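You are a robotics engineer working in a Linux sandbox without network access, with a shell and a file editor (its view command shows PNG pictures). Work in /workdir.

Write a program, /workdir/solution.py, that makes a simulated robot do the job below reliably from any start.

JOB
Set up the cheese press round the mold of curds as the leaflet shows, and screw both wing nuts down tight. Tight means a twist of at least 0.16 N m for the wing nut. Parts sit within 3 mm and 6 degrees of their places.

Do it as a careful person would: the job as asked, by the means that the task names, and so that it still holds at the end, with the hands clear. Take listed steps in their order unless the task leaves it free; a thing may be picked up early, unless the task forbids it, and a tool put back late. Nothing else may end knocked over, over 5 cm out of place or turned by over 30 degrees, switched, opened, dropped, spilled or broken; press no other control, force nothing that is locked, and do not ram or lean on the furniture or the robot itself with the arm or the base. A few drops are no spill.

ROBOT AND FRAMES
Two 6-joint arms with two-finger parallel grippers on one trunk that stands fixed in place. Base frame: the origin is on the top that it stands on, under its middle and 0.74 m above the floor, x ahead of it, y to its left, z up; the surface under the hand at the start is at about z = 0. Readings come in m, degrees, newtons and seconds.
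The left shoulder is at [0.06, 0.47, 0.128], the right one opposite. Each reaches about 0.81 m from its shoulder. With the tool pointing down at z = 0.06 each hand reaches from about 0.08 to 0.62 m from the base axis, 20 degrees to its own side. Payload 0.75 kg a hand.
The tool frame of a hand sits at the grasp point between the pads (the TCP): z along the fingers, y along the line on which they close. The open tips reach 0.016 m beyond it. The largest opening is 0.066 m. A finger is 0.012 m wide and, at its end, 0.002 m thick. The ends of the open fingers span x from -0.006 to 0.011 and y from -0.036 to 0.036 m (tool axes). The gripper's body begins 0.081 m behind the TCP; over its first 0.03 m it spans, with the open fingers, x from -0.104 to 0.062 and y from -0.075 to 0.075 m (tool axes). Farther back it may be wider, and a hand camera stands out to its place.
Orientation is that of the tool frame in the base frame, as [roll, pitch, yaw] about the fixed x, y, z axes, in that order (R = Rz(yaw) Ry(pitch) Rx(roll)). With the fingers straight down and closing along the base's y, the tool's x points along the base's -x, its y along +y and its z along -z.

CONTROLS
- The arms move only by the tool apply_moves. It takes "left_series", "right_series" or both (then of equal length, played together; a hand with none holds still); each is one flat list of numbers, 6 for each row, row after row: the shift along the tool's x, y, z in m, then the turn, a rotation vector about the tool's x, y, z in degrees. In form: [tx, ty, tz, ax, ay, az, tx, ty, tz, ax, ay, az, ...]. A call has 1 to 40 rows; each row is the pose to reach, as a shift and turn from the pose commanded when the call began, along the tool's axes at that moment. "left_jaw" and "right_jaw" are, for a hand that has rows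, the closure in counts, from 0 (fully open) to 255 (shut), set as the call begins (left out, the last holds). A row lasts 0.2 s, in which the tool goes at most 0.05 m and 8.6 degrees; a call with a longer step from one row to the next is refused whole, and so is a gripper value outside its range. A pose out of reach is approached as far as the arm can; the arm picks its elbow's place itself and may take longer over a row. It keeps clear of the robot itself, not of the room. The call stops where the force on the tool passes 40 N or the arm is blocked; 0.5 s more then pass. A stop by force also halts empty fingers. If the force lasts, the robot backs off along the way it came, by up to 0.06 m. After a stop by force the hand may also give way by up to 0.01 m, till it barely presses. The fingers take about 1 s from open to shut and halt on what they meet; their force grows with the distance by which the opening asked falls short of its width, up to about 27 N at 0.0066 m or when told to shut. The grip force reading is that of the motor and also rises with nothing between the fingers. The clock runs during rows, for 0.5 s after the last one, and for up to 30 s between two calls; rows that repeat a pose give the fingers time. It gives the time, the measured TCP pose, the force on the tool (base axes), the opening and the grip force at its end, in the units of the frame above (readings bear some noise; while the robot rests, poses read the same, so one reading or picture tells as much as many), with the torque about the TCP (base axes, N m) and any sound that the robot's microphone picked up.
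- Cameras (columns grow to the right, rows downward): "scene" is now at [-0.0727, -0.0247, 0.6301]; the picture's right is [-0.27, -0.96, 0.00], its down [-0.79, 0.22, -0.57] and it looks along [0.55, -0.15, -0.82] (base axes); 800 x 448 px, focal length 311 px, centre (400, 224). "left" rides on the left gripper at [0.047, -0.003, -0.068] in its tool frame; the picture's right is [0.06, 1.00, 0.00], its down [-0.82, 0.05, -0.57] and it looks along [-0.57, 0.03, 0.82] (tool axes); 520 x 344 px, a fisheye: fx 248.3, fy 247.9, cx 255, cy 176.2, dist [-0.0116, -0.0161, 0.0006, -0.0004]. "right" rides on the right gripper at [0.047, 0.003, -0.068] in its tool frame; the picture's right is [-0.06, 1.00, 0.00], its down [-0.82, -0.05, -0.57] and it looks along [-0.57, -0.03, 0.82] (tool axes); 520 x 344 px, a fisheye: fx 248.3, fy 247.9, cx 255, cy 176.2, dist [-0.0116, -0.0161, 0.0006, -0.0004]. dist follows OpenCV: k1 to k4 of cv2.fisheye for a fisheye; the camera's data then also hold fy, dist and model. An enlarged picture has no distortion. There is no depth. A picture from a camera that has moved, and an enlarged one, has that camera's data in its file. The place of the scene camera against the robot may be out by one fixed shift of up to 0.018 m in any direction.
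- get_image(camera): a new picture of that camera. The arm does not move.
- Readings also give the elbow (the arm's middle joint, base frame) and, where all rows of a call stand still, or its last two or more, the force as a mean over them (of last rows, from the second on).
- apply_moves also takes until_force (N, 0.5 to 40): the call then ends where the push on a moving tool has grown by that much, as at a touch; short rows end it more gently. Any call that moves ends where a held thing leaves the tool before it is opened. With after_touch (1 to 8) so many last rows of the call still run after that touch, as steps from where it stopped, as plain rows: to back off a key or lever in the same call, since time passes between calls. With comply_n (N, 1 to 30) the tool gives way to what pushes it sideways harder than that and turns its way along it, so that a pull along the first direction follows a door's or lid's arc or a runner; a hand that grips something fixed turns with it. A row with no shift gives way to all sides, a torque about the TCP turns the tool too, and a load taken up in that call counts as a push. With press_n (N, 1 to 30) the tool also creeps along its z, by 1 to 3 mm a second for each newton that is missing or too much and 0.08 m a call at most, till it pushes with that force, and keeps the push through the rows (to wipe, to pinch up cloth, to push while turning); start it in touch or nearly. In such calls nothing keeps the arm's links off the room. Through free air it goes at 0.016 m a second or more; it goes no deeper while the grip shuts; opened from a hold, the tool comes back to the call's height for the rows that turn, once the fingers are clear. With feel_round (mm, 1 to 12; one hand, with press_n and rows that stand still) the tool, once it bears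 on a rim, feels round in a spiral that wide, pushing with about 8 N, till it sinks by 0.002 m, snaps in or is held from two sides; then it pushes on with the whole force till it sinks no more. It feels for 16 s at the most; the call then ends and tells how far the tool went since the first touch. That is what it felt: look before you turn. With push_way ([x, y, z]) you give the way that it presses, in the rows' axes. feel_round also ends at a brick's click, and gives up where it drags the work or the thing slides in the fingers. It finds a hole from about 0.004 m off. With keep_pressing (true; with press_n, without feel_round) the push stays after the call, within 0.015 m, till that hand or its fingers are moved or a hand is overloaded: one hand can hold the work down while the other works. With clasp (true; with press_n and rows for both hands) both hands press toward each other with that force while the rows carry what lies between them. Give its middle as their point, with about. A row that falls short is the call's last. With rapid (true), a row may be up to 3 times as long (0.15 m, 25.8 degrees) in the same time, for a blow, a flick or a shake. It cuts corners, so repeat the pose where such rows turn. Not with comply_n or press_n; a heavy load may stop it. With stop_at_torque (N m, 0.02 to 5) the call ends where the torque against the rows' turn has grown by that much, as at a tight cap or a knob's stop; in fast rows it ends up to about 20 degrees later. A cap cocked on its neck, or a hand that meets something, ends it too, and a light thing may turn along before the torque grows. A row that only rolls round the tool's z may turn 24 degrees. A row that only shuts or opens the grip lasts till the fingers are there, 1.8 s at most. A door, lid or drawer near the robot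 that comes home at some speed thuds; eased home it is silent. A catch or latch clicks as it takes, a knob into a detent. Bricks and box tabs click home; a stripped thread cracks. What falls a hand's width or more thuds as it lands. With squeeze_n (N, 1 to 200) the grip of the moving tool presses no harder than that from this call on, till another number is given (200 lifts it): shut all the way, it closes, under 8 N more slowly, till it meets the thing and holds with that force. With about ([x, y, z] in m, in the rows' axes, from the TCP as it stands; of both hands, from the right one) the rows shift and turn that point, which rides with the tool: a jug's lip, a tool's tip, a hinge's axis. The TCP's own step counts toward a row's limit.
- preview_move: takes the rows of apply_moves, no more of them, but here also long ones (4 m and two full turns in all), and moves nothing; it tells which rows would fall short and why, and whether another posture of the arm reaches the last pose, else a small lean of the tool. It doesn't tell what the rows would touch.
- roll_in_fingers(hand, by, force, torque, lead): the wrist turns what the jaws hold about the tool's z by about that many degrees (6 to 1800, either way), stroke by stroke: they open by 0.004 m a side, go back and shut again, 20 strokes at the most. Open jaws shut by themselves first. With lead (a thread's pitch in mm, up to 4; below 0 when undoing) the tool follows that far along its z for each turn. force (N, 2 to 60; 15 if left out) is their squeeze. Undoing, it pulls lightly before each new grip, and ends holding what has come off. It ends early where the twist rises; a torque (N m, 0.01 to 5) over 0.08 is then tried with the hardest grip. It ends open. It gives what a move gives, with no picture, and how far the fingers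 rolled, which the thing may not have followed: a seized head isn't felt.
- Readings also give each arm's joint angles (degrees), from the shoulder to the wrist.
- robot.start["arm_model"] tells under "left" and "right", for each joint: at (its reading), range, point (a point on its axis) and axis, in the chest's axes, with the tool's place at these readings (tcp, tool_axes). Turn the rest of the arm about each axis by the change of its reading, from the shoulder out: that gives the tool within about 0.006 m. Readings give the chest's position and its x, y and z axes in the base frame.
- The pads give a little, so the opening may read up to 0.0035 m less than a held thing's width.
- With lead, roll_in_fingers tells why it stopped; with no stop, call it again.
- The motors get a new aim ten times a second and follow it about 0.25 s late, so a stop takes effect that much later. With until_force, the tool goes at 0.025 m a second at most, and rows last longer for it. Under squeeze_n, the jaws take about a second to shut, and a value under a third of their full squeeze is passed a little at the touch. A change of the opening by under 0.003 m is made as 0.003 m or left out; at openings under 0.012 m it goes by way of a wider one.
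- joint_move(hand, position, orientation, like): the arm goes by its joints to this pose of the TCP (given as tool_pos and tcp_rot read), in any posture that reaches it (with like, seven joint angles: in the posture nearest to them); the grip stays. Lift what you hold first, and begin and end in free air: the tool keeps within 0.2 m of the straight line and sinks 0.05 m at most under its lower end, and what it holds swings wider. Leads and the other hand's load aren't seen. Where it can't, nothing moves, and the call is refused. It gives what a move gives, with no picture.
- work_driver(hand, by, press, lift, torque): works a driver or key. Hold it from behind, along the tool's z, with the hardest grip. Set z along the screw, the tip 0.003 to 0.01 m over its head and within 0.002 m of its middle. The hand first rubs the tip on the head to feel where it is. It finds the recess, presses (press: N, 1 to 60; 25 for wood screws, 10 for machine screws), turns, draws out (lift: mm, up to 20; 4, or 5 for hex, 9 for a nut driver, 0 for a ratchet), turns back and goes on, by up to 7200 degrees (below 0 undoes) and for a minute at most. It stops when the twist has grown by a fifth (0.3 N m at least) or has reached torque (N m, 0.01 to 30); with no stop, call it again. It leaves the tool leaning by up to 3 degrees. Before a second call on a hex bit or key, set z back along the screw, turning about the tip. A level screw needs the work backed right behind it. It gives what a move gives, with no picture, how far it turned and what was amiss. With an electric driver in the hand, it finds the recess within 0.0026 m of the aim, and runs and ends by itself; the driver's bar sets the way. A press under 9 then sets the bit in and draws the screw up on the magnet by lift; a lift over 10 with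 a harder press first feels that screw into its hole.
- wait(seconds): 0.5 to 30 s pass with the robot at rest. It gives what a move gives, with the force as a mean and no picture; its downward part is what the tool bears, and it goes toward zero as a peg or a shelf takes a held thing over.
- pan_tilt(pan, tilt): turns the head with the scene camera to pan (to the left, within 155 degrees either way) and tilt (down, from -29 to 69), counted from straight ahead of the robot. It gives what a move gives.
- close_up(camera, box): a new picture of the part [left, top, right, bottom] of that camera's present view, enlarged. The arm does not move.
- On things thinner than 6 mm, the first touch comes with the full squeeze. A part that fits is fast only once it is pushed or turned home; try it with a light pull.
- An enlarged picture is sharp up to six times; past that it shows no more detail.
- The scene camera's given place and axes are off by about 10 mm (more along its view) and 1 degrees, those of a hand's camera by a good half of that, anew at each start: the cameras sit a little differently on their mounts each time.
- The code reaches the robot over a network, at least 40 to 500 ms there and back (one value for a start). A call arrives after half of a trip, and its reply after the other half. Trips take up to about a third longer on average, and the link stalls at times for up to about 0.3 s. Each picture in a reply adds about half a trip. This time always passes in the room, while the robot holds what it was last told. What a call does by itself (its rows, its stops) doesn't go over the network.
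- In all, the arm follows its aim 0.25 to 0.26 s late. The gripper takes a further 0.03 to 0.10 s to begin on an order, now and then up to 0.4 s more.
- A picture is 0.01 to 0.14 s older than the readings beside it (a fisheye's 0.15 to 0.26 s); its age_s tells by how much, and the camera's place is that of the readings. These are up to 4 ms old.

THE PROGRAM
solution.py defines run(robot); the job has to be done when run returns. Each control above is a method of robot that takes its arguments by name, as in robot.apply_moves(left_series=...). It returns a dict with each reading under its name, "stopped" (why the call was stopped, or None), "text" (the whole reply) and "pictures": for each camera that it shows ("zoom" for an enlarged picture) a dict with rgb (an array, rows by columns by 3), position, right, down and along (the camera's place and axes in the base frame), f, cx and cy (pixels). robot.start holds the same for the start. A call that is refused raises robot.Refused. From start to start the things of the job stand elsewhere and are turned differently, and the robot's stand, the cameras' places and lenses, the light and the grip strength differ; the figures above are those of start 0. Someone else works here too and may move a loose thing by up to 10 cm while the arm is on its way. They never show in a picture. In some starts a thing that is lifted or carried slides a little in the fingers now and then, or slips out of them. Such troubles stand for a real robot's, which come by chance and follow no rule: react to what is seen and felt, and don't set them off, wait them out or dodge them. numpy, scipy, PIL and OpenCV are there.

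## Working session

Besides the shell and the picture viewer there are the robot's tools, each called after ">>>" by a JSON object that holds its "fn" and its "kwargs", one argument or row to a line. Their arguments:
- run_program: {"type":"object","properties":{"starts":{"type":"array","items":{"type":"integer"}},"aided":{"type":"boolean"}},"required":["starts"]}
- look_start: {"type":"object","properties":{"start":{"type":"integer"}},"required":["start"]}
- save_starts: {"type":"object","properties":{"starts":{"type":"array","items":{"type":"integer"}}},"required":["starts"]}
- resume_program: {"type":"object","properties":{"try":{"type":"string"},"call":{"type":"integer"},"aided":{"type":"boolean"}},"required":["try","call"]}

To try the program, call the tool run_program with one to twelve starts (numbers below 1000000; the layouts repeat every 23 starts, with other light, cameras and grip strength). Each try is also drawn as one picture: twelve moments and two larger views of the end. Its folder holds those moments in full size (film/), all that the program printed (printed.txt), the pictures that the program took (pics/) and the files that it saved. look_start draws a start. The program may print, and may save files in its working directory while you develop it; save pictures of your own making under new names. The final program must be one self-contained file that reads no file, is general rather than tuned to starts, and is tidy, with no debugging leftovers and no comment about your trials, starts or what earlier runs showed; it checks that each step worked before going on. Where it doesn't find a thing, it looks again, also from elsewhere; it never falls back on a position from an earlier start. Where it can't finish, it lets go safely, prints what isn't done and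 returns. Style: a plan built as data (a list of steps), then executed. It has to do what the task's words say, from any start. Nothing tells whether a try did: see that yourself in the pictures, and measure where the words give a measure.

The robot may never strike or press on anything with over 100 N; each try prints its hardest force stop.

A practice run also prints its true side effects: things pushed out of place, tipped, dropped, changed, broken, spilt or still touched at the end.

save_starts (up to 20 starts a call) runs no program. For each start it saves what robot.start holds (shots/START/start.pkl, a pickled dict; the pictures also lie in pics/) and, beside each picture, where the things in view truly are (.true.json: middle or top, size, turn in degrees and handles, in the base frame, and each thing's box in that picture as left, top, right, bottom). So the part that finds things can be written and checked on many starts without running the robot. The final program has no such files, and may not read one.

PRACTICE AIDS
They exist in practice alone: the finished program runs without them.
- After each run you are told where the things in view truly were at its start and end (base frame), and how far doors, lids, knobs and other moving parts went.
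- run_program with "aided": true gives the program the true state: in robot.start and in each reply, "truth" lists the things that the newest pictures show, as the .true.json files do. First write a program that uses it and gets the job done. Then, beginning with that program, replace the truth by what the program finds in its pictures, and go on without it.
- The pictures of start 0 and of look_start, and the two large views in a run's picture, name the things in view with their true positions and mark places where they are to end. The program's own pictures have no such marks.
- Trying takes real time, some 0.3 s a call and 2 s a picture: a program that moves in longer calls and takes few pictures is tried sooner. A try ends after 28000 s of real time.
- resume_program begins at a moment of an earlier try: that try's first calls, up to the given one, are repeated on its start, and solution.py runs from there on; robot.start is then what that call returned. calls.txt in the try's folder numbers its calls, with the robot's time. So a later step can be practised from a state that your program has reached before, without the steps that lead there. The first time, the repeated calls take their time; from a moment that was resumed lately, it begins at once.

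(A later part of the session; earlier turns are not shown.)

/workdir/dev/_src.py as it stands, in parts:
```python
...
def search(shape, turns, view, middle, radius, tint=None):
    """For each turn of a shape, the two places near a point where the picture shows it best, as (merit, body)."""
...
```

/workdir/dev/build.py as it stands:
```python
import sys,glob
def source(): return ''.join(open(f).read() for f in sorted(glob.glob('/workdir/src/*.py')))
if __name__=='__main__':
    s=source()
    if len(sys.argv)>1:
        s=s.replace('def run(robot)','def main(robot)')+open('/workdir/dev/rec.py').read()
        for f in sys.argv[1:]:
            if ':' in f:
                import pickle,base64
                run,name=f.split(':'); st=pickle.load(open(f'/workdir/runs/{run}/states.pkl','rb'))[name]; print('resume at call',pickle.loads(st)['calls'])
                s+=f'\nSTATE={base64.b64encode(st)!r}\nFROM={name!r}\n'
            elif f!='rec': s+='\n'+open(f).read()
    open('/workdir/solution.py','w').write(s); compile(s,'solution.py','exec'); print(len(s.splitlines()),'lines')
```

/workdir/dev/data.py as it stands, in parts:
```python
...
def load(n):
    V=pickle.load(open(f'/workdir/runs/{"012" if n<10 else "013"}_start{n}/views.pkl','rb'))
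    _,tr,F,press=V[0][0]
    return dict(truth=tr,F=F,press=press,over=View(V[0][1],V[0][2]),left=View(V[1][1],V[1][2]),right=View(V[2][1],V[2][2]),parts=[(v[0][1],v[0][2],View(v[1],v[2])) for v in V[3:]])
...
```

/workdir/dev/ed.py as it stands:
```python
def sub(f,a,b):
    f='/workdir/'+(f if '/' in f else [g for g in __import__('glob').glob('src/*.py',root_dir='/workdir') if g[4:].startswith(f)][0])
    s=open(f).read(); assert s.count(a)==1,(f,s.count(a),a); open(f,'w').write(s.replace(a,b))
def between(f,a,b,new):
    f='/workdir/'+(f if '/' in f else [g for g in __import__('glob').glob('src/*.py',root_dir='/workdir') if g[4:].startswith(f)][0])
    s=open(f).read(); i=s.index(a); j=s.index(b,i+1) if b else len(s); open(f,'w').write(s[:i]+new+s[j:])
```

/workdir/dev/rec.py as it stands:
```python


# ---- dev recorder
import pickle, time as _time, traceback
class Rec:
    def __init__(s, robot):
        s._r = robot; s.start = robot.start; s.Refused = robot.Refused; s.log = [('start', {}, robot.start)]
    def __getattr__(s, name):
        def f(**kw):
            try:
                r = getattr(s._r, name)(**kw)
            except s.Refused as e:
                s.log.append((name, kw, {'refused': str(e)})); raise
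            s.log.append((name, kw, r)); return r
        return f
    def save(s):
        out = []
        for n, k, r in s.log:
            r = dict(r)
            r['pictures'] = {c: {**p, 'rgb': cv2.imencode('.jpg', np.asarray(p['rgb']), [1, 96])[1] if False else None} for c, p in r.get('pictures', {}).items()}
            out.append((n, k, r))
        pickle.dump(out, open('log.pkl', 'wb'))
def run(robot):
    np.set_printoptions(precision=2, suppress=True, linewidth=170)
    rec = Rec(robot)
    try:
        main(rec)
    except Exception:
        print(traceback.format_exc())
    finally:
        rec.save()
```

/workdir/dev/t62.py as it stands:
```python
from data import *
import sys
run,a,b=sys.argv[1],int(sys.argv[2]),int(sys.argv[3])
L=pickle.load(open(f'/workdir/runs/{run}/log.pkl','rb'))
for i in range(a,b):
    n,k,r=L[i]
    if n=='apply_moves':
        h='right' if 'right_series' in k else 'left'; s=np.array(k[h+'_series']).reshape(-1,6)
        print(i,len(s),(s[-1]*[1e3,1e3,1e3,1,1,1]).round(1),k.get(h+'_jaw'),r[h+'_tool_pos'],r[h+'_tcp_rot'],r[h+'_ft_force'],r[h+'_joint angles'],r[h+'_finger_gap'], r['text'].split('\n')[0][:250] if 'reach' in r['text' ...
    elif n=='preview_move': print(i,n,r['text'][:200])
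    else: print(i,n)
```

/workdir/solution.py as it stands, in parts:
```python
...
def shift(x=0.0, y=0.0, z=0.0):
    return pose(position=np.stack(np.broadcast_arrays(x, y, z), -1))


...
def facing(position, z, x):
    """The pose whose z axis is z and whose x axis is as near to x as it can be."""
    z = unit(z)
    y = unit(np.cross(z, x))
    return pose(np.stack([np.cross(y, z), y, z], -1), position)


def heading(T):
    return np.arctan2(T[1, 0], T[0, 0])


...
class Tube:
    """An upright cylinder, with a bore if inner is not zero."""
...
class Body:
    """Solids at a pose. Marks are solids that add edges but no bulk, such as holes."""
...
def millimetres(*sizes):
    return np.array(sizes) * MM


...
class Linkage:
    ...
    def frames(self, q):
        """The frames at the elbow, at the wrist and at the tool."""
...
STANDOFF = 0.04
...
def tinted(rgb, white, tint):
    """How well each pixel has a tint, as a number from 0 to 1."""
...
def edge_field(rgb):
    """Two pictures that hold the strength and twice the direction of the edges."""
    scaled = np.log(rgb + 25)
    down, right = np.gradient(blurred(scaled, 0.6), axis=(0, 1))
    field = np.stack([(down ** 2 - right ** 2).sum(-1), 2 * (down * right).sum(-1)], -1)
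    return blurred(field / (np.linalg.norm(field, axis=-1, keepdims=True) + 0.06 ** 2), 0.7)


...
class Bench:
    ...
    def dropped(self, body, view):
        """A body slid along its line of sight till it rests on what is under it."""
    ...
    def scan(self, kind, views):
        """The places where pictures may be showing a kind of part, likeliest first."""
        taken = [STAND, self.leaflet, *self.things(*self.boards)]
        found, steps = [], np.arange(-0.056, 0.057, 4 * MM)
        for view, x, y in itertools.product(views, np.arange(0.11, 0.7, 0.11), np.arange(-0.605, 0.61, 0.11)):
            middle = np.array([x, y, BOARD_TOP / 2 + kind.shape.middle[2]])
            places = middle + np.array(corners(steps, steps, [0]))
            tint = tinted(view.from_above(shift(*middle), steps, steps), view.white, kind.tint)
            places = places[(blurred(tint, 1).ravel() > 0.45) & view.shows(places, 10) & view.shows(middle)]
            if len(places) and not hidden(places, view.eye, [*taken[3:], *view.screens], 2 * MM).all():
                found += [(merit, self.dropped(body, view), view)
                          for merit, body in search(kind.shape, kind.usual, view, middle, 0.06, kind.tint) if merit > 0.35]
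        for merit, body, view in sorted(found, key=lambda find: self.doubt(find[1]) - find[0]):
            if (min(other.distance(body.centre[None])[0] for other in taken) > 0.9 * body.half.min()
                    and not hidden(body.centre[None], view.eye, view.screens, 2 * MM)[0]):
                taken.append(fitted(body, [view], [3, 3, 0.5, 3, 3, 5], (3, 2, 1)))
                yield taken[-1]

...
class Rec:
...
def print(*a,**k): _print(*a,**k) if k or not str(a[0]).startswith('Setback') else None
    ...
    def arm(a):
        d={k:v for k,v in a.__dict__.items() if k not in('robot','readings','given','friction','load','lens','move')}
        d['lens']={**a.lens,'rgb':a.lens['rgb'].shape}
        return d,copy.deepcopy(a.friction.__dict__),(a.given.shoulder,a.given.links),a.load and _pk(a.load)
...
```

```bash
cd /workdir; cat src/f_fit.py src/f_search.py
```

```text
# ---------------------------------------------------------------- fitting shapes to pictures

def settle(T, spread, gather, reaches):
    """Moves a pose till its points lie on what is seen of them; returns it with its information matrix.

    The pose is known beforehand to within spread, along and about its own axes. gather(T, reach)
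    lists what is seen within reach as (view, points, pixels, normals, weights).
    """
    basis = np.kron(np.eye(2), T[:3, :3])
    origin, prior = T, basis @ np.diag(1 / np.square(spread)) @ basis.T
    for reach in reaches:
        sightings = [(view, carry(inverse(T), points), *rest) for view, points, *rest in gather(T, reach)]
        for softness in (0.8, 0.5, 0.3, 0.3):
            information, pull = prior.copy(), prior @ difference(T, origin)
            for view, points, pixels, normals, weights in sightings:
                points = carry(T, points)
                seen = view.project(points)
                misses = ((seen - pixels) * normals).sum(-1)
                slopes = np.stack([((view.project(points + 1e-5 * way) - seen) * normals).sum(-1) / 1e-5
                                   for way in np.eye(3)], -1)
                slopes = np.concatenate([slopes, np.cross(points - T[:3, 3], slopes)], -1)
                scale = view.scale(T[:3, 3])
                weights = weights / (1 + (misses / max(softness * reach * scale, 0.8)) ** 2) ** 2
                weights = weights / (1 + (scale * max(0.3 * MM, 0.3 * reach)) ** 2)
                information += slopes.T @ (slopes * weights[:, None])
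                pull += slopes.T @ (misses * weights)
            T = nudged(T, -np.linalg.solve(information, pull))
    return T, information


def edge_sightings(body, view, reach, others=()):
    """The edges that a picture shows within reach of a body's outline."""
    scale = view.scale(body.centre)
    others = [other for other in (*others, *view.screens) if other.solids is not body.solids]
    points, tangents = body.outline(view.eye, max(4 / scale, np.linalg.norm(body.half) / 25), others)
    shown = view.shows(points, 4)
    if not shown.any():
        return []
    pixels, normals, contrast = view.edges(points[shown], tangents[shown], max(reach * scale, 1.5))
    return [(view, points[shown], pixels, normals, np.clip(contrast / 0.06 - 0.2, 0, 1))]


def fitted(body, views, spread, reaches, others=(), pivot=None):
    """The body, moved till its outline lies on the edges in the pictures.

    The spread (mm and degrees) holds for the pivot, a pose that moves with the body. Reaches are in mm.
    """
    pivot = shift(*body.centre) if pivot is None else pivot
    fixed = inverse(pivot) @ body.T

    def gather(T, reach):
        return [sighting for view in views for sighting in edge_sightings(body.at(T @ fixed), view, reach, others)]
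    return body.at(settle(pivot, spread * UNITS, gather, millimetres(*reaches))[0] @ fixed)


def edge_support(body, views, others=()):
    """The share of a body's outline that some pictures bear out."""
    total = 0.0
    for view in views:
        for _, points, pixels, _, weights in edge_sightings(body, view, 1.2 * MM, others):
            misses = np.linalg.norm(view.project(points) - pixels, axis=1)
            borne = weights * np.exp(-(misses / (1 + 0.5 * MM * view.scale(body.centre))) ** 2)
            total += borne.sum() / max(len(borne), 25)
    return total / len(views)


def best_fit(body, views, spread, others, pivot):
    """The fit that some pictures bear out best, tried from several sides of a guess, as (support, body)."""
    def fit(step):
        start = body.at(pivot @ nudged(np.eye(4), 1.4 * step * UNITS) @ inverse(pivot) @ body.T)
        found = fitted(start, views, spread, (3, 2, 1, 1), others, pivot)
        return edge_support(found, views, others) - 0.05 * step.any(), found

    steps = [np.zeros(6), *np.diag(spread), *-np.diag(spread)]
    return max((fit(step) for step in steps), key=lambda pair: pair[0])


# ---------------------------------------------------------------- searching pictures for shapes

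def above(value, width):
    return 0.5 + 0.5 * np.tanh(value / width)


def tinted(rgb, white, tint):
    """How well each pixel has a tint, as a number from 0 to 1."""
    r, g, b = np.moveaxis(np.log((rgb + 8) / (white + 8)), -1, 0)
    red, yellow = r - g, g - b
    return {
        'blue': lambda: above(-0.1 - red, 0.04),
        'yellow': lambda: above(yellow - 0.65, 0.15),
        'brown': lambda: above(red - 0.6 * yellow - 0.13, 0.05) * above(0.8 - yellow, 0.1),
        'wood': lambda: above(yellow - 1.25 * red - 0.1, 0.06) * above(0.7 - yellow, 0.1) * above(red - 0.02, 0.04),
        'black': lambda: above(-1.0 - g, 0.25) * above(0.3 - yellow, 0.1),
        'plain': lambda: above(0.13 - red, 0.04) * above(red + 0.12, 0.04),
    }[tint]().astype(np.float32)


def edge_field(rgb):
    """Two pictures that hold the strength and twice the direction of the edges."""
    scaled = np.log(rgb + 25)
    down, right = np.gradient(blurred(scaled, 0.6), axis=(0, 1))
    field = np.stack([(down ** 2 - right ** 2).sum(-1), 2 * (down * right).sum(-1)], -1)
    return blurred(field / (np.linalg.norm(field, axis=-1, keepdims=True) + 0.06 ** 2), 0.7)


def stencil(body, view, cell, half):
    """What edge_field and a tint would show of a body on the level of its centre, half cells round it."""
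    def flat(points):
        return (view.on_level(view.project(points), body.centre[2]) - body.centre)[:, :2] / cell + half

    points, tangents = body.outline(view.eye, 1.5 * cell)
    along = unit(flat(points + 0.1 * MM * tangents) - flat(points))
    edges = np.zeros((2 * half + 1, 2 * half + 1, 2))
    np.add.at(edges, tuple(np.clip(np.round(flat(points)), 0, 2 * half).astype(int).T),
              np.stack([along[:, 1] ** 2 - along[:, 0] ** 2, -2 * along[:, 0] * along[:, 1]], -1))
    inside = np.zeros(edges.shape[:2], np.uint8)
    for rim in body.rims:
        cv2.fillConvexPoly(inside, cv2.convexHull(np.round(flat(carry(body.T, rim))[:, ::-1]).astype(np.int32)), 1)
    around = cv2.dilate(inside, np.ones((7, 7))) - inside
    return np.dstack([edges / len(points), 0.5 * (inside / inside.sum() - around / around.sum())]).astype(np.float32)


def search(shape, turns, view, middle, radius, tint=None):
    """For each turn of a shape, the two places near a point where the picture shows it best, as (merit, body)."""
    size = np.linalg.norm(shape.half)
    cell = np.clip(size / 24, 0.9 * MM, 2.6 * MM)
    half = int(1.3 * size / cell) + 4
    steps = np.arange(-2 * (half + int(radius / cell)), 2 * (half + int(radius / cell)) + 1) * cell / 2
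    rgb = blurred(view.from_above(shift(*middle), steps, steps), 0.8)[::2, ::2]
    features = np.dstack([edge_field(rgb), tinted(rgb, view.white, tint) if tint else 0 * rgb[..., 0]]).astype(np.float32)
    found = []
    for T in turns:
        body = shape.at(shift(*middle) @ T @ shift(*-shape.middle))
        match = cv2.matchTemplate(features, stencil(body, view, cell, half), cv2.TM_CCORR)
        for _ in range(2):
            row, column = np.unravel_index(match.argmax(), match.shape)
            offset = (np.array([row, column]) - len(match) // 2) * cell
            found.append((match[row, column], body.at(shift(*offset) @ body.T)))
            cv2.circle(match, (int(column), int(row)), int(size / cell), 0, -1)
    return found


def crossing(eyes, points):
    """The point that is nearest to the lines from the eyes through the points."""
    rays = unit(np.array(points) - eyes)
    aside = np.eye(3) - rays[:, :, None] * rays[:, None]
    return np.linalg.solve(aside.sum(0), np.einsum('nij,nj->i', aside, eyes))


def recognised(kind, views, guess, others):
    """The part as pictures from several sides show it near a guess, and how well they bear it out."""
    def judged(body):
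        body = fitted(body, views, [4, 4, 4, 12, 12, 12], (3, 2, 1.5, 1, 1), others)
        skin = body.skin(5 * MM)
        sunk = -min(other.distance(skin).min() for other in (TABLE, *others)
                    if other.solids in (TABLE.solids, BOARD.solids, PRESS.solids))
        afloat = min(other.distance(skin).min() for other in (TABLE, *others))
        return edge_support(body, views, others) - max(sunk - 2.5 * MM, afloat - 5 * MM, 0) / 0.01, body

    radius = np.clip(0.85 * np.linalg.norm(guess.half), 0.02, 0.033)
    finds = zip(*(search(kind.shape, kind.usual + kind.odd, view, guess.centre, radius, kind.tint)[::2]
                  for view in views))
    starts = [guess]
    for find in sorted(finds, key=lambda find: -sum(merit for merit, _ in find))[:8]:
        centres = [body.centre for _, body in find]
        body = find[0][1]
        starts.append(body.at(shift(*crossing([view.eye for view in views], centres) - body.centre) @ body.T))
    body = max(map(judged, starts), key=lambda pair: pair[0])[1]
    return judged(best_fit(body, views, np.full(6, 3.5), others, shift(*body.centre))[1])
```

```bash
cd /workdir; cat > /tmp/sn.py <<'E'
import glob,pickle,re,collections
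c=collections.Counter()
for d in sorted(glob.glob('runs/03[89]_*')):
    L=pickle.load(open(d+'/log.pkl','rb'))
    for i,(n,k,r) in enumerate(L):
        for m in re.findall(r'[^\n]*(?:sound|thud|crack|click|heard|microphone)[^\n]*',r.get('text','') if n!='start' else ''):
            c[(d[5:],i,m[:120])]+=1
print(len(c)); [print(k) for k in list(c)[:30]]
print(L[300][2]['text'])
E
python3 /tmp/sn.py; python3 dev/build.py; awk 'length>120{print FILENAME": "FNR": "length": "$0}' src/*.py; python3 -m pyflakes solution.py 2>&1 | head; grep -n -i -E "open\(|pickle|truth|debug|start [0-9]|trial|runs/" solution.py
```

```text
1
('039_start102', 148, 'heard: thud')
2.38 times; it has an f, cx and cy of its own
1907 lines
src/c_things.py: 45: 131: PAN = Body([Tube(*millimetres(*ring)) for ring in ((66.8, 69.8, 0, 21.7), (0, 68, 0, 3.5), (50.8, 53, 3, 6.3), (53, 54.5, 3, 10))])
src/f_search.py: 55: 122:     features = np.dstack([edge_field(rgb), tinted(rgb, view.white, tint) if tint else 0 * rgb[..., 0]]).astype(np.float32)
src/h_bench.py: 147: 123:                           for merit, body in search(kind.shape, kind.usual, view, middle, 0.06, kind.tint) if merit > 0.35]
src/i_handle.py: 15: 121:     """Tool poses on the two ways to some: along the fingers when the hand is empty, from a rise above when it is not."""
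src/i_handle.py: 17: 127:     return np.concatenate([tools[None], tools @ shift(z=-shares * STANDOFF)[:, None], shift(z=shares * rise)[:, None] @ tools])
src/i_handle.py: 54: 121:     """The whole cost of a grip on a part in those of some poses that may be the best; the others cost endlessly much."""
python3.13: No module named pyflakes
```

```bash
cd /workdir; awk -F'[][]' '$2>=125 && $2<=200' runs/039_start102/trace.txt | cut -c1-230; ls runs/039_start102/ | awk -F_ '$2>=135 && $2<=165'; cd dev; python3 t62.py 039_start102 140 150
```

```text
[130]  seen mold 0.77 [303.76 -15.3   79.58] tilt 0.3 roll 0 
[130] STEP follower t 299.4
[135]  seen follower 0.85 [ 424.82 -271.2    26.27] tilt 0.2 roll -0 
[135]  move right cost 0.25 width 25 open 39 gripcost 0.00 lean 0 0 to [303.98 -15.13  89.  ] 0 0.2 s 
[147]   held follower 0.87 [ 0.4  1.5  0.2 -0.9 -0.9  0.2] gap 24.5 
[148] SETBACK the right arm was stopped: stopped in row 5 (right hand): the held thing left the tool; the commanded pose is now the measured one ['persist', 'mount', 'insert', 'travel']
[154] found 2 views 19 s {'follower': [[304, -15, 106]], 'pusher': [[394, -451, 34]], 'bar': [[458, -385, 20]], 'collar': [[240, -366, 16], [145, -218, 6]], 'nut': [[172, -328, 9], [171, -399, 9]]}
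[159]  seen follower 0.48 [304.56 -15.74 106.2 ] tilt 7.2 roll 6 
[163] found 2 views 19 s {'follower': [[441, -265, 25]], 'pusher': [[394, -451, 34]], 'bar': [[458, -385, 20]], 'collar': [[240, -366, 16], [145, -218, 6]], 'nut': [[172, -328, 9], [171, -399, 9]]}
[167]  seen follower 0.86 [ 439.52 -264.44   26.62] tilt 0.1 roll -0 
[167]  move right cost 0.25 width 25 open 39 gripcost 0.00 lean 0 0 to [303.98 -15.13  89.  ] 0 0.1 s 
[176]   held follower 0.82 [ 0.9  0.7  0.8 -0.2 -1.4  0. ] gap 24.5 
[181]   held follower 0.84 [-0.1  0.   0.2  0.1 -0.   0. ] gap 24.5 
[187]   align 6 calls [-0.6  0.2 -2.1 -0.3  0.2 -0.1]
v018_135_seen_follower.jpg
v019_135_seen_follower.jpg
v020_147_held_follower.jpg
v021_154_survey.jpg
v022_154_survey.jpg
v023_159_seen_follower.jpg
v024_159_seen_follower.jpg
v025_163_survey.jpg
v026_163_survey.jpg
140 2 [ 2.4  0.1 -0.4  0.1  0.1  0.1] None [0.4249, -0.2531, 0.0827] [-177.4, -0.6, -1.4] [-4.8, -3.1, -0.8] [29.8, 16.3, 0.0, 96.7, 2.1, 65.1, -149.7] 0.039 
141 close_up
142 6 [-1.8  3.6 43.6 -0.2 -0.1  0.2] None [0.4263, -0.2508, 0.0444] [-176.8, -0.8, -1.6] [1.5, 1.4, 2.3] [29.8, 19.7, 0.0, 99.7, 2.6, 58.3, -149.9] 0.039 
143 2 [-1.7  4.   1.8 -1.1 -0.5  0. ] None [0.4257, -0.2544, 0.0412] [-177.8, -0.7, -1.7] [1.1, 0.7, 1.6] [29.8, 19.9, 0.0, 99.9, 1.7, 58.5, -149.4] 0.039 
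144 close_up
145 3 [0. 0. 0. 0. 0. 0.] 255 [0.4247, -0.2551, 0.0408] [-178.0, -0.4, -1.7] [-0.3, -0.9, 3.6] [29.8, 19.9, 0.0, 99.9, 1.7, 58.7, -149.4] 0.0245 
146 8 [  3.1  -3.8 -50.9   0.8   1.2  -0.2] None [0.4229, -0.2561, 0.0775] [-178.2, 0.2, -1.5] [0.3, -0.1, -4.4] [29.8, 16.9, 0.0, 96.9, 1.7, 65.5, -149.5] 0.0245 
147 close_up
148 5 [ 17.7 -13.8 -74.5   0.1  -0.2  -0.4] None [0.4415, -0.2442, 0.1555] [-178.2, 0.1, -1.4] [-0.1, 0.2, 0.0] [29.9, 16.7, 0.0, 81.6, 1.6, 80.8, -149.0] 0.0 clock: 347.5
149 3 [0. 0. 0. 0. 0. 0.] 255 [0.4415, -0.2442, 0.1555] [-178.2, 0.1, -1.4] [0.7, -0.6, 0.2] [29.9, 16.7, 0.0, 81.6, 1.6, 80.8, -149.0] 0.0 
```

```bash
cd /workdir; cat > /tmp/st2.py <<'E'
import glob,re,collections,numpy as np
S=collections.defaultdict(list)
for f in sorted(glob.glob('runs/03[3-9]_*/trace.txt')):
    L=open(f).read().splitlines()
    for i,l in enumerate(L):
        m=re.search(r' seen (\w+) (-?[\d.]+) \[\s*(-?[\d.]+)\s+(-?[\d.]+)\s+(-?[\d.]+)\s*\] tilt ([\d.]+)(.*)',l)
        if m:
            k,s,z=m.group(1),float(m.group(2)),float(m.group(5))
            on=abs(float(m.group(3))-305)<45 and z>{'pan':35,'mold':70}.get(k,60)
            S[k,on].append((s,f.split('/')[1],l[:130]))
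for k,v in sorted(S.items()):
    v.sort(); print(k,len(v),'pcts',np.percentile([x[0] for x in v],[5,25,50]).round(2))
    for x in v:
        if x[0]<0.66: print('     ',x[1],x[2])
E
python3 /tmp/st2.py
```

```text
('bar', False) 89 pcts [0.82 0.86 0.88]
      037_start62 [341]  seen bar 0.38 [ 350.41 -404.91   26.4 ] tilt 4.7 roll 4 err [ 2.66 95.07  6.4 ]
      037_start62 [314]  seen bar 0.43 [ 350.52 -500.62   14.52] tilt 9.4 roll 2 err [ 2.77 -0.63 -5.48]
('bar', True) 110 pcts [0.81 0.85 0.87]
      034_start14 [249]  seen bar 0.26 [297.14 -74.37 159.08] tilt 3.2 roll 1 err [-162.04  232.47  139.08]
      037_start62 [306]  seen bar 0.28 [297.54 -53.67 157.23] tilt 3.0 roll 3 err [-50.21 446.31 137.23]
      033_start11 [258]  seen bar 0.32 [303.6    8.72 154.25] tilt 8.4 roll 0 err [-172.02  250.42  134.25]
      037_start62 [318]  seen bar 0.38 [323.27 -54.83 177.16] tilt 3.1 roll -2 err [-24.49 445.16 157.16]
('collar', False) 206 pcts [0.76 0.86 0.89]
      034_start7 [310]  seen collar 0.48 [ 279.7  -313.2    17.63] tilt 0.5 roll 0 err [-28.4   50.56   0.63]
      035_start49 [361]  seen collar 0.61 [ 163.01 -141.6    10.44] tilt 90.8 roll -3 err [-0.18  0.22  0.44]
('collar', True) 152 pcts [0.79 0.83 0.86]
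('follower', False) 96 pcts [0.73 0.84 0.86]
      038_start88 [137]  seen follower 0.47 [ 316.31 -192.91   26.15] tilt 2.6 roll 1 err [-11.13  75.95   0.15]
      039_start118 [134]  seen follower 0.49 [ 339.2  -205.08   25.85] tilt 2.6 roll 2 
      039_start110 [135]  seen follower 0.50 [ 336.83 -230.99   26.66] tilt 2.6 roll 1 
('follower', True) 96 pcts [0.71 0.78 0.81]
      037_start50 [154]  seen follower 0.41 [290.16  -5.19 118.05] tilt 16.4 roll -4 err [-51.78 230.44  92.05]
      034_start10 [168]  seen follower 0.46 [291.65  10.09 114.77] tilt 8.2 roll -2 err [-88.1  167.53  90.77]
      039_start102 [159]  seen follower 0.48 [304.56 -15.74 106.2 ] tilt 7.2 roll 6 
      036_start72 [201]  seen follower 0.51 [315.63  35.78 105.55] tilt 8.4 roll 8 err [-68.37 232.4   79.55]
('mold', False) 89 pcts [0.68 0.72 0.77]
      037_start58 [101]  seen mold 0.58 [457.03 374.51  53.26] tilt 0.4 roll 0 err [0.65 0.18 0.26]
      036_start32 [107]  seen mold 0.62 [417.04 203.88  53.57] tilt 1.4 roll -1 err [ 0.71 -0.3   0.57]
      036_start58 [106]  seen mold 0.63 [457.3  373.5   53.32] tilt 0.6 roll -0 err [ 0.86 -0.62  0.32]
('mold', True) 93 pcts [0.66 0.73 0.75]
      033_start0 [131]  seen mold 0.60 [300.18 -50.38  75.95] tilt 1.1 roll 0 err [ 0.49 -0.41 -4.05]
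      036_start58 [137]  seen mold 0.61 [296.1   58.94  79.52] tilt 0.4 roll -0 err [-0.19 -0.22 -0.48]
      036_start46 [143]  seen mold 0.62 [309.72 -68.7   78.71] tilt 1.0 roll -1 err [ 0.26  0.16 -1.29]
      039_start115 [131]  seen mold 0.62 [306.15 -52.32  79.52] tilt 0.4 roll 0 
      037_start58 [133]  seen mold 0.64 [295.35  58.4   80.1 ] tilt 0.5 roll 0 err [ 0.01 -0.91  0.1 ]
('nut', False) 385 pcts [0.73 0.77 0.79]
      036_start62 [626]  seen nut -0.23 [ 179.54 -410.59    2.09] tilt 95.7 roll 10 err [-69.53  30.58 -16.91]
      035_start39 [505]  seen nut 0.16 [ 460.15 -192.09   15.48] tilt 78.8 roll 29 err [ 148.25  -55.36 -185.52]
      038_start84 [479]  seen nut 0.27 [535.2  -68.04  13.44] tilt 102.7 roll -18 err [ 237.56   32.57 -187.56]
      036_start62 [634]  seen nut 0.34 [ 536.53 -113.7    12.61] tilt 119.3 roll -9 err [ 236.85   39.85 -188.39]
      039_start111 [510]  seen nut 0.37 [528.34 -19.67  14.28] tilt 21.7 roll -10 
      034_start19 [472]  seen nut 0.40 [536.69   8.55  15.39] tilt 81.4 roll 13 err [ 237.49   61.33 -185.61]
      034_start19 [480]  seen nut 0.41 [539.15 -11.05  12.81] tilt 101.7 roll -1 err [ 239.94   41.74 -188.19]
      038_start88 [512]  seen nut 0.43 [535.66 -20.62  10.1 ] tilt 84.2 roll -15 err [ 241.99   30.04 -190.9 ]
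('nut', True) 290 pcts [0.75 0.79 0.81]
      038_start83 [607]  seen nut 0.34 [302.38  33.08 184.88] tilt 85.3 roll -30 err [  5.43 199.89 -16.12]
      034_start19 [485]  seen nut 0.36 [304.44 156.32 167.81] tilt 85.3 roll -21 err [  5.24 209.1  -33.19]
      034_start8 [710]  seen nut 0.39 [313.98  55.67 169.04] tilt 144.4 roll 3 err [ 10.93 196.41 -31.96]
      036_start62 [638]  seen nut 0.39 [298.39  48.17 173.  ] tilt 166.9 roll 12 err [ -1.29 201.72 -28.  ]
      035_start34 [416]  seen nut 0.40 [ 269.5  -108.65  188.29] tilt 91.8 roll -11 err [118.51 193.05 177.29]
      038_start83 [573]  seen nut 0.40 [296.91  31.47 181.62] tilt 1.7 roll -1 err [ -0.05 198.28 -19.38]
      035_start39 [510]  seen nut 0.43 [317.97  78.   173.93] tilt 74.5 roll 5 err [  6.07 214.73 -27.07]
      033_start16 [485]  seen nut 0.46 [305.09  43.45 181.1 ] tilt 90.4 roll -7 err [  5.13 212.83 -19.9 ]
      035_start29 [2896]  seen nut 0.64 [317.74  48.79 185.22] tilt 177.1 roll 0 err [ 0.44 -0.39 -9.78]
('pan', False) 90 pcts [0.67 0.76 0.78]
      035_start29 [66]  seen pan 0.58 [196.58 233.19  22.73] tilt 1.8 roll -1 err [1.34 0.71 1.73]
      034_start6 [66]  seen pan 0.60 [184.13 228.98  19.17] tilt 9.3 roll -3 err [ 0.26  0.2  -1.83]
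      036_start52 [64]  seen pan 0.64 [191.42 227.67  19.17] tilt 9.5 roll 1 err [ 0.39  0.23 -1.83]
      036_start46 [63]  seen pan 0.65 [180.75 234.88  17.79] tilt 6.6 roll 1 err [-0.75  0.44 -2.21]
('pan', True) 89 pcts [0.68 0.73 0.75]
      037_start55 [102]  seen pan 0.61 [314.26 -49.14  41.62] tilt 0.7 roll 0 err [ 0.98 -0.52 -2.38]
      035_start32 [95]  seen pan 0.64 [308.74 -64.2   43.84] tilt 0.2 roll -0 err [ 0.01  0.02 -0.16]
('pusher', False) 162 pcts [-0.14  0.24  0.81]
      035_start32 [466]  seen pusher -1.62 [480.83 116.97   7.58] tilt 109.0 roll 1 err [-101.51  436.69  -13.42]
      035_start32 [907]  seen pusher -0.85 [146.66 165.7    9.19] tilt 84.9 roll 1 err [-435.68  485.43  -11.81]
      035_start32 [653]  seen pusher -0.48 [418.25 103.97  11.01] tilt 90.0 roll 3 err [-164.09  423.69   -9.99]
      035_start32 [501]  seen pusher -0.38 [499.76 116.01  15.23] tilt 95.1 roll 0 err [-82.58 435.73  -5.77]
      035_start32 [838]  seen pusher -0.38 [395.25 104.38  13.81] tilt 93.6 roll 0 err [-187.09  424.1    -7.19]
      035_start32 [915]  seen pusher -0.25 [ 98.4  106.54  16.6 ] tilt 94.5 roll 0 err [-483.94  426.26   -4.4 ]
      035_start32 [277]  seen pusher -0.20 [ 173.33 -103.38   15.94] tilt 88.0 roll -1 err [-409.01  216.35   -5.06]
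      035_start32 [580]  seen pusher -0.17 [68.52 44.51 36.99] tilt 18.6 roll -7 err [-513.82  364.24   15.99]
      035_start32 [869]  seen pusher -0.14 [494.95 117.7   16.54] tilt 87.2 roll 0 err [-87.39 437.42  -4.46]
      035_start32 [860]  seen pusher -0.12 [267.44 390.76  16.57] tilt 84.8 roll 0 err [-314.9   710.48   -4.43]
      035_start32 [304]  seen pusher -0.05 [441.32 398.12  34.02] tilt 13.6 roll -14 err [-141.02  717.85   13.02]
      035_start32 [343]  seen pusher -0.04 [ 241.29 -339.75   31.9 ] tilt 8.8 roll -9 err [-341.05  -20.02   10.9 ]
      035_start32 [429]  seen pusher -0.04 [77.73 78.67 24.89] tilt 11.9 roll -2 err [-504.61  398.39    3.89]
      035_start32 [713]  seen pusher 0.01 [301.52 335.89  31.35] tilt 88.1 roll -0 err [-280.82  655.61   10.35]
      035_start32 [1011]  seen pusher 0.02 [ 196.37 -433.83   28.35] tilt 93.4 roll -3 err [-385.97 -114.1     7.35]
      035_start32 [572]  seen pusher 0.02 [425.83 102.44  34.55] tilt 16.9 roll 2 err [-156.51  422.16   13.55]
      035_start32 [492]  seen pusher 0.03 [309.06 434.42  21.88] tilt 85.7 roll -1 err [-273.28  754.14    0.88]
      035_start32 [199]  seen pusher 0.04 [508.32 139.76  36.51] tilt 82.7 roll -4 err [-74.02 459.48  15.51]
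      035_start32 [645]  seen pusher 0.05 [385.35  87.34  19.34] tilt 87.6 roll 0 err [-196.99  407.06   -1.66]
      035_start32 [412]  seen pusher 0.07 [320.32 467.09  25.83] tilt 105.3 roll -3 err [-262.02  786.82    4.83]
      035_start32 [722]  seen pusher 0.08 [497.19 115.46  28.67] tilt 90.2 roll 3 err [-85.15 435.19   7.67]
      035_start32 [380]  seen pusher 0.10 [521.66 133.25  29.53] tilt 100.0 roll -1 err [-60.68 452.97   8.53]
      035_start32 [980]  seen pusher 0.10 [300.78 420.97  26.26] tilt 17.0 roll 3 err [-281.56  740.7     5.26]
      034_start12 [200]  seen pusher 0.11 [ 306.47 -282.09   28.6 ] tilt 20.7 roll -4 err [ -1.74 -40.5   -6.4 ]
      035_start32 [613]  seen pusher 0.13 [ 163.81 -394.22   21.31] tilt 88.6 roll 5 err [-418.53  -74.49    0.31]
      035_start32 [259]  seen pusher 0.15 [ 203.28 -412.52   30.71] tilt 89.1 roll -1 err [-379.06  -92.79    9.71]
      035_start32 [536]  seen pusher 0.15 [ 188.87 -329.36   37.3 ] tilt 95.1 roll 1 err [-393.47   -9.63   16.3 ]
      035_start32 [949]  seen pusher 0.15 [ 254.42 -344.19   45.47] tilt 19.9 roll -1 err [-327.92  -24.46   24.47]
      035_start32 [731]  seen pusher 0.16 [ 244.62 -338.28   39.87] tilt 9.3 roll -9 err [-337.72  -18.55   18.87]
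      035_start32 [763]  seen pusher 0.16 [500.05 119.48  23.41] tilt 85.1 roll 0 err [-82.29 439.2    2.41]
      035_start32 [421]  seen pusher 0.17 [470.24 122.84  37.96] tilt 2.2 roll 1 err [-112.11  442.57   16.96]
      035_start32 [830]  seen pusher 0.17 [ 251.77 -350.32   42.88] tilt 13.1 roll 4 err [-330.57  -30.6    21.88]
      035_start32 [334]  seen pusher 0.18 [ 170.59 -349.02   39.18] tilt 80.1 roll 8 err [-411.75  -29.29   18.18]
      035_start32 [236]  seen pusher 0.19 [ 259.75 -344.85   39.28] tilt 9.2 roll 7 err [-322.59  -25.12   18.28]
      035_start32 [941]  seen pusher 0.20 [501.15 120.37  24.34] tilt 96.1 roll 0 err [-81.19 440.1    3.34]
      035_start32 [803]  seen pusher 0.22 [497.21 114.25  25.99] tilt 95.4 roll 1 err [-85.13 433.98   4.99]
      035_start32 [351]  seen pusher 0.23 [412.42 106.7   20.96] tilt 93.2 roll 0 err [-169.92  426.43   -0.04]
      035_start32 [689]  seen pusher 0.23 [462.93 115.64  27.09] tilt 92.6 roll -0 err [-119.41  435.37    6.09]
      035_start32 [388]  seen pusher 0.24 [ 249.27 -341.44   46.23] tilt 10.2 roll -3 err [-333.07  -21.72   25.23]
      035_start32 [786]  seen pusher 0.24 [ 169.69 -330.21   35.95] tilt 12.0 roll 4 err [-412.65  -10.49   14.95]
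      035_start32 [795]  seen pusher 0.24 [ 255.55 -346.76   41.98] tilt 11.6 roll -3 err [-326.79  -27.03   20.98]
      035_start32 [269]  seen pusher 0.25 [477.94 112.74  21.71] tilt 92.5 roll 0 err [-104.4   432.47    0.71]
      035_start32 [312]  seen pusher 0.26 [416.25 108.6   21.9 ] tilt 89.8 roll 1 err [-166.09  428.33    0.9 ]
      035_start32 [509]  seen pusher 0.27 [ 183.12 -387.6    39.33] tilt 16.2 roll 8 err [-399.23  -67.87   18.33]
      035_start32 [544]  seen pusher 0.27 [ 259.15 -351.89   38.56] tilt 19.0 roll 4 err [-323.19  -32.17   17.56]
      035_start32 [877]  seen pusher 0.27 [ 185.12 -418.25   28.95] tilt 89.0 roll -0 err [-397.22  -98.52    7.95]
      035_start32 [681]  seen pusher 0.31 [318.03 409.35  33.38] tilt 66.2 roll 2 err [-264.31  729.07   12.38]
      035_start32 [458]  seen pusher 0.34 [ 170.46 -458.05   25.97] tilt 82.1 roll -5 err [-411.88 -138.33    4.97]
      035_start32 [228]  seen pusher 0.37 [469.84 369.87  31.06] tilt 94.3 roll -0 err [-112.51  689.59   10.06]
      035_start32 [988]  seen pusher 0.38 [435.15 135.5   34.03] tilt 87.0 roll -0 err [-147.19  455.23   13.03]
      035_start32 [636]  seen pusher 0.49 [230.82   0.41  67.52] tilt 90.3 roll -0 err [-351.52  320.14   46.52]
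('pusher', True) 159 pcts [0.4  0.82 0.87]
      035_start32 [356]  seen pusher 0.28 [305.7  -75.93  70.36] tilt 17.6 roll -7 err [-276.64  243.79   49.36]
      035_start32 [513]  seen pusher 0.28 [313.8  -86.87 107.67] tilt 20.2 roll -3 err [-268.54  232.86   86.67]
      035_start32 [658]  seen pusher 0.29 [329.22 -71.33  98.8 ] tilt 81.3 roll -1 err [-253.12  248.39   77.8 ]
      033_start5 [230]  seen pusher 0.32 [292.21 -27.2   96.47] tilt 14.6 roll 2 err [-41.65  77.35  23.47]
      035_start32 [736]  seen pusher 0.32 [323.44 -84.44 103.36] tilt 18.7 roll 1 err [-258.9   235.29   82.36]
      035_start32 [204]  seen pusher 0.34 [291.01 -79.31 103.28] tilt 16.8 roll -5 err [-291.33  240.41   82.28]
      035_start32 [190]  seen pusher 0.36 [283.84 -61.68 109.77] tilt 23.1 roll 3 err [-298.5   258.04   88.77]
      035_start32 [281]  seen pusher 0.38 [330.85 -65.93 106.1 ] tilt 16.5 roll -1 err [-251.5   253.79   85.1 ]
      035_start32 [955]  seen pusher 0.40 [288.14 -79.02 114.  ] tilt 10.7 roll -0 err [-294.2  240.7   93. ]
      035_start32 [586]  seen pusher 0.41 [298.93 -88.99  94.55] tilt 23.9 roll -5 err [-283.41  230.73   73.55]
      035_start32 [434]  seen pusher 0.44 [294.11 -84.57  94.4 ] tilt 27.1 roll -5 err [-288.23  235.16   73.4 ]
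      035_start32 [809]  seen pusher 0.46 [332.04 -74.99  93.55] tilt 20.1 roll 1 err [-250.3   244.73   72.55]
      035_start32 [881]  seen pusher 0.51 [302.17 -75.86  70.02] tilt 22.2 roll 14 err [-280.17  243.87   49.02]
```

View /workdir/runs/039_start102/v023_159_seen_follower.jpg

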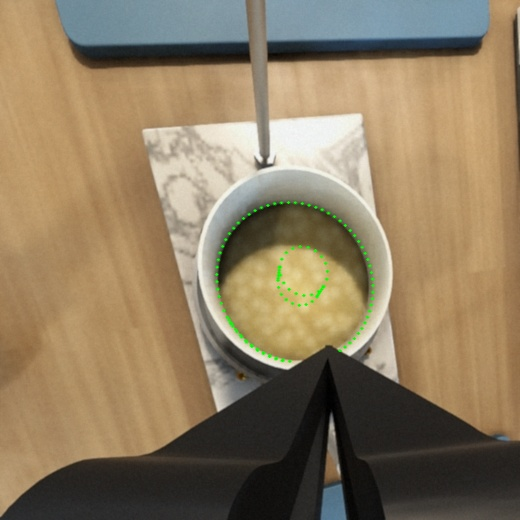

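```bash
cd /workdir/dev; cat > /tmp/e.py <<'E'
from ed import sub
sub('c_things',"""PAN = Body([Tube(*millimetres(*ring)) for ring in ((66.8, 69.8, 0, 21.7), (0, 68, 0, 3.5), (50.8, 53, 3, 6.3), (53, 54.5, 3, 10))])""",
"""PAN = Body([Tube(*millimetres(*ring))
            for ring in ((66.8, 69.8, 0, 21.7), (0, 68, 0, 3.5), (50.8, 53, 3, 6.3), (53, 54.5, 3, 10))])""")
sub('f_search',"""    features = np.dstack([edge_field(rgb), tinted(rgb, view.white, tint) if tint else 0 * rgb[..., 0]]).astype(np.float32)
""","""    features = np.dstack([edge_field(rgb), tinted(rgb, view.white, tint)]).astype(np.float32)
""")
sub('f_search',"def search(shape, turns, view, middle, radius, tint=None):","def search(shape, turns, view, middle, radius, tint):")
sub('h_',"""                found += [(merit, self.dropped(body, view), view)
                          for merit, body in search(kind.shape, kind.usual, view, middle, 0.06, kind.tint) if merit > 0.35]
""","""                matches = search(kind.shape, kind.usual, view, middle, 0.06, kind.tint)
                found += [(merit, self.dropped(body, view), view) for merit, body in matches if merit > 0.35]
""")
sub('i_','''    """Tool poses on the two ways to some: along the fingers when the hand is empty, from a rise above when it is not."""
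    shares = np.array(shares)
    return np.concatenate([tools[None], tools @ shift(z=-shares * STANDOFF)[:, None], shift(z=shares * rise)[:, None] @ tools])
''','''    """Tool poses on the two ways to some: along the fingers with an empty hand, from a rise above with a load."""
    shares = np.array(shares)
    empty, laden = tools @ shift(z=-shares * STANDOFF)[:, None], shift(z=shares * rise)[:, None] @ tools
    return np.concatenate([tools[None], empty, laden])
''')
sub('i_','"""The whole cost of a grip on a part in those of some poses that may be the best; the others cost endlessly much."""',
 '"""The whole cost of a grip on a part in each of some poses; infinite in those that cannot be the best."""')
E
PYTHONPATH=. python3 /tmp/e.py; cd ..; grep -n "search(" src/*.py; python3 dev/build.py; awk 'length>120' solution.py | wc -l
cat > /tmp/un.py <<'E'
import ast,re,collections
s=open('/workdir/solution.py').read(); t=ast.parse(s)
names=collections.Counter(re.findall(r'[A-Za-z_]\w*',s))
for n in ast.walk(t):
    if isinstance(n,(ast.FunctionDef,ast.ClassDef)) and names[n.name]<2: print('unused',n.name)
    if isinstance(n,ast.Name) and isinstance(n.ctx,ast.Store) and names[n.id]<2: print('unused var',n.id,n.lineno)
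    if isinstance(n,ast.alias) and names[(n.asname or n.name).split('.')[-1]]<2: print('unused import',n.name)
    if isinstance(n,ast.FunctionDef):
        used={x.id for x in ast.walk(n) if isinstance(x,ast.Name) and isinstance(x.ctx,ast.Load)}
        for a in n.args.args:
            if a.arg not in used and a.arg!='self': print('unused arg',n.name,a.arg)
        for x in ast.walk(n):
            if isinstance(x,ast.Name) and isinstance(x.ctx,ast.Store) and x.id not in used and x.id!='_': print('unused local',n.name,x.id)
E
python3 /tmp/un.py; python3 -c "import solution; print(len(solution.PLAN))"; md5sum solution.py; cp solution.py /tmp/solution_final1.py
```

```text
src/f_search.py:48:def search(shape, turns, view, middle, radius, tint):
src/f_search.py:86:    finds = zip(*(search(kind.shape, kind.usual + kind.odd, view, guess.centre, radius, kind.tint)[::2]
src/h_bench.py:117:            found = search(BOARD, yaws, view, np.array([0.34, 0.3 * side, BOARD_TOP / 2]), 0.15, 'blue')
src/h_bench.py:146:                matches = search(kind.shape, kind.usual, view, middle, 0.06, kind.tint)
1909 lines
0
unused facing
unused local clearance wrist
unused run
14
9fd0bbeb6f6007119b347720eeca1896  solution.py
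```

```bash
cd /workdir/dev; cat > /tmp/e.py <<'E'
from ed import sub,between
between('a_','def facing(','def heading(','')
sub('e_','    elbow, wrist, tool = arm.frames(q)\n','    elbow, _, tool = arm.frames(q)\n')
E
PYTHONPATH=. python3 /tmp/e.py; cd ..; python3 dev/build.py; python3 /tmp/un.py; python3 -c "import solution; print(len(solution.PLAN))"; md5sum solution.py; cp solution.py /tmp/solution_final1.py
```

```text
1902 lines
unused run
14
fc08314634fb0783f8de33bed80c86ae  solution.py
```

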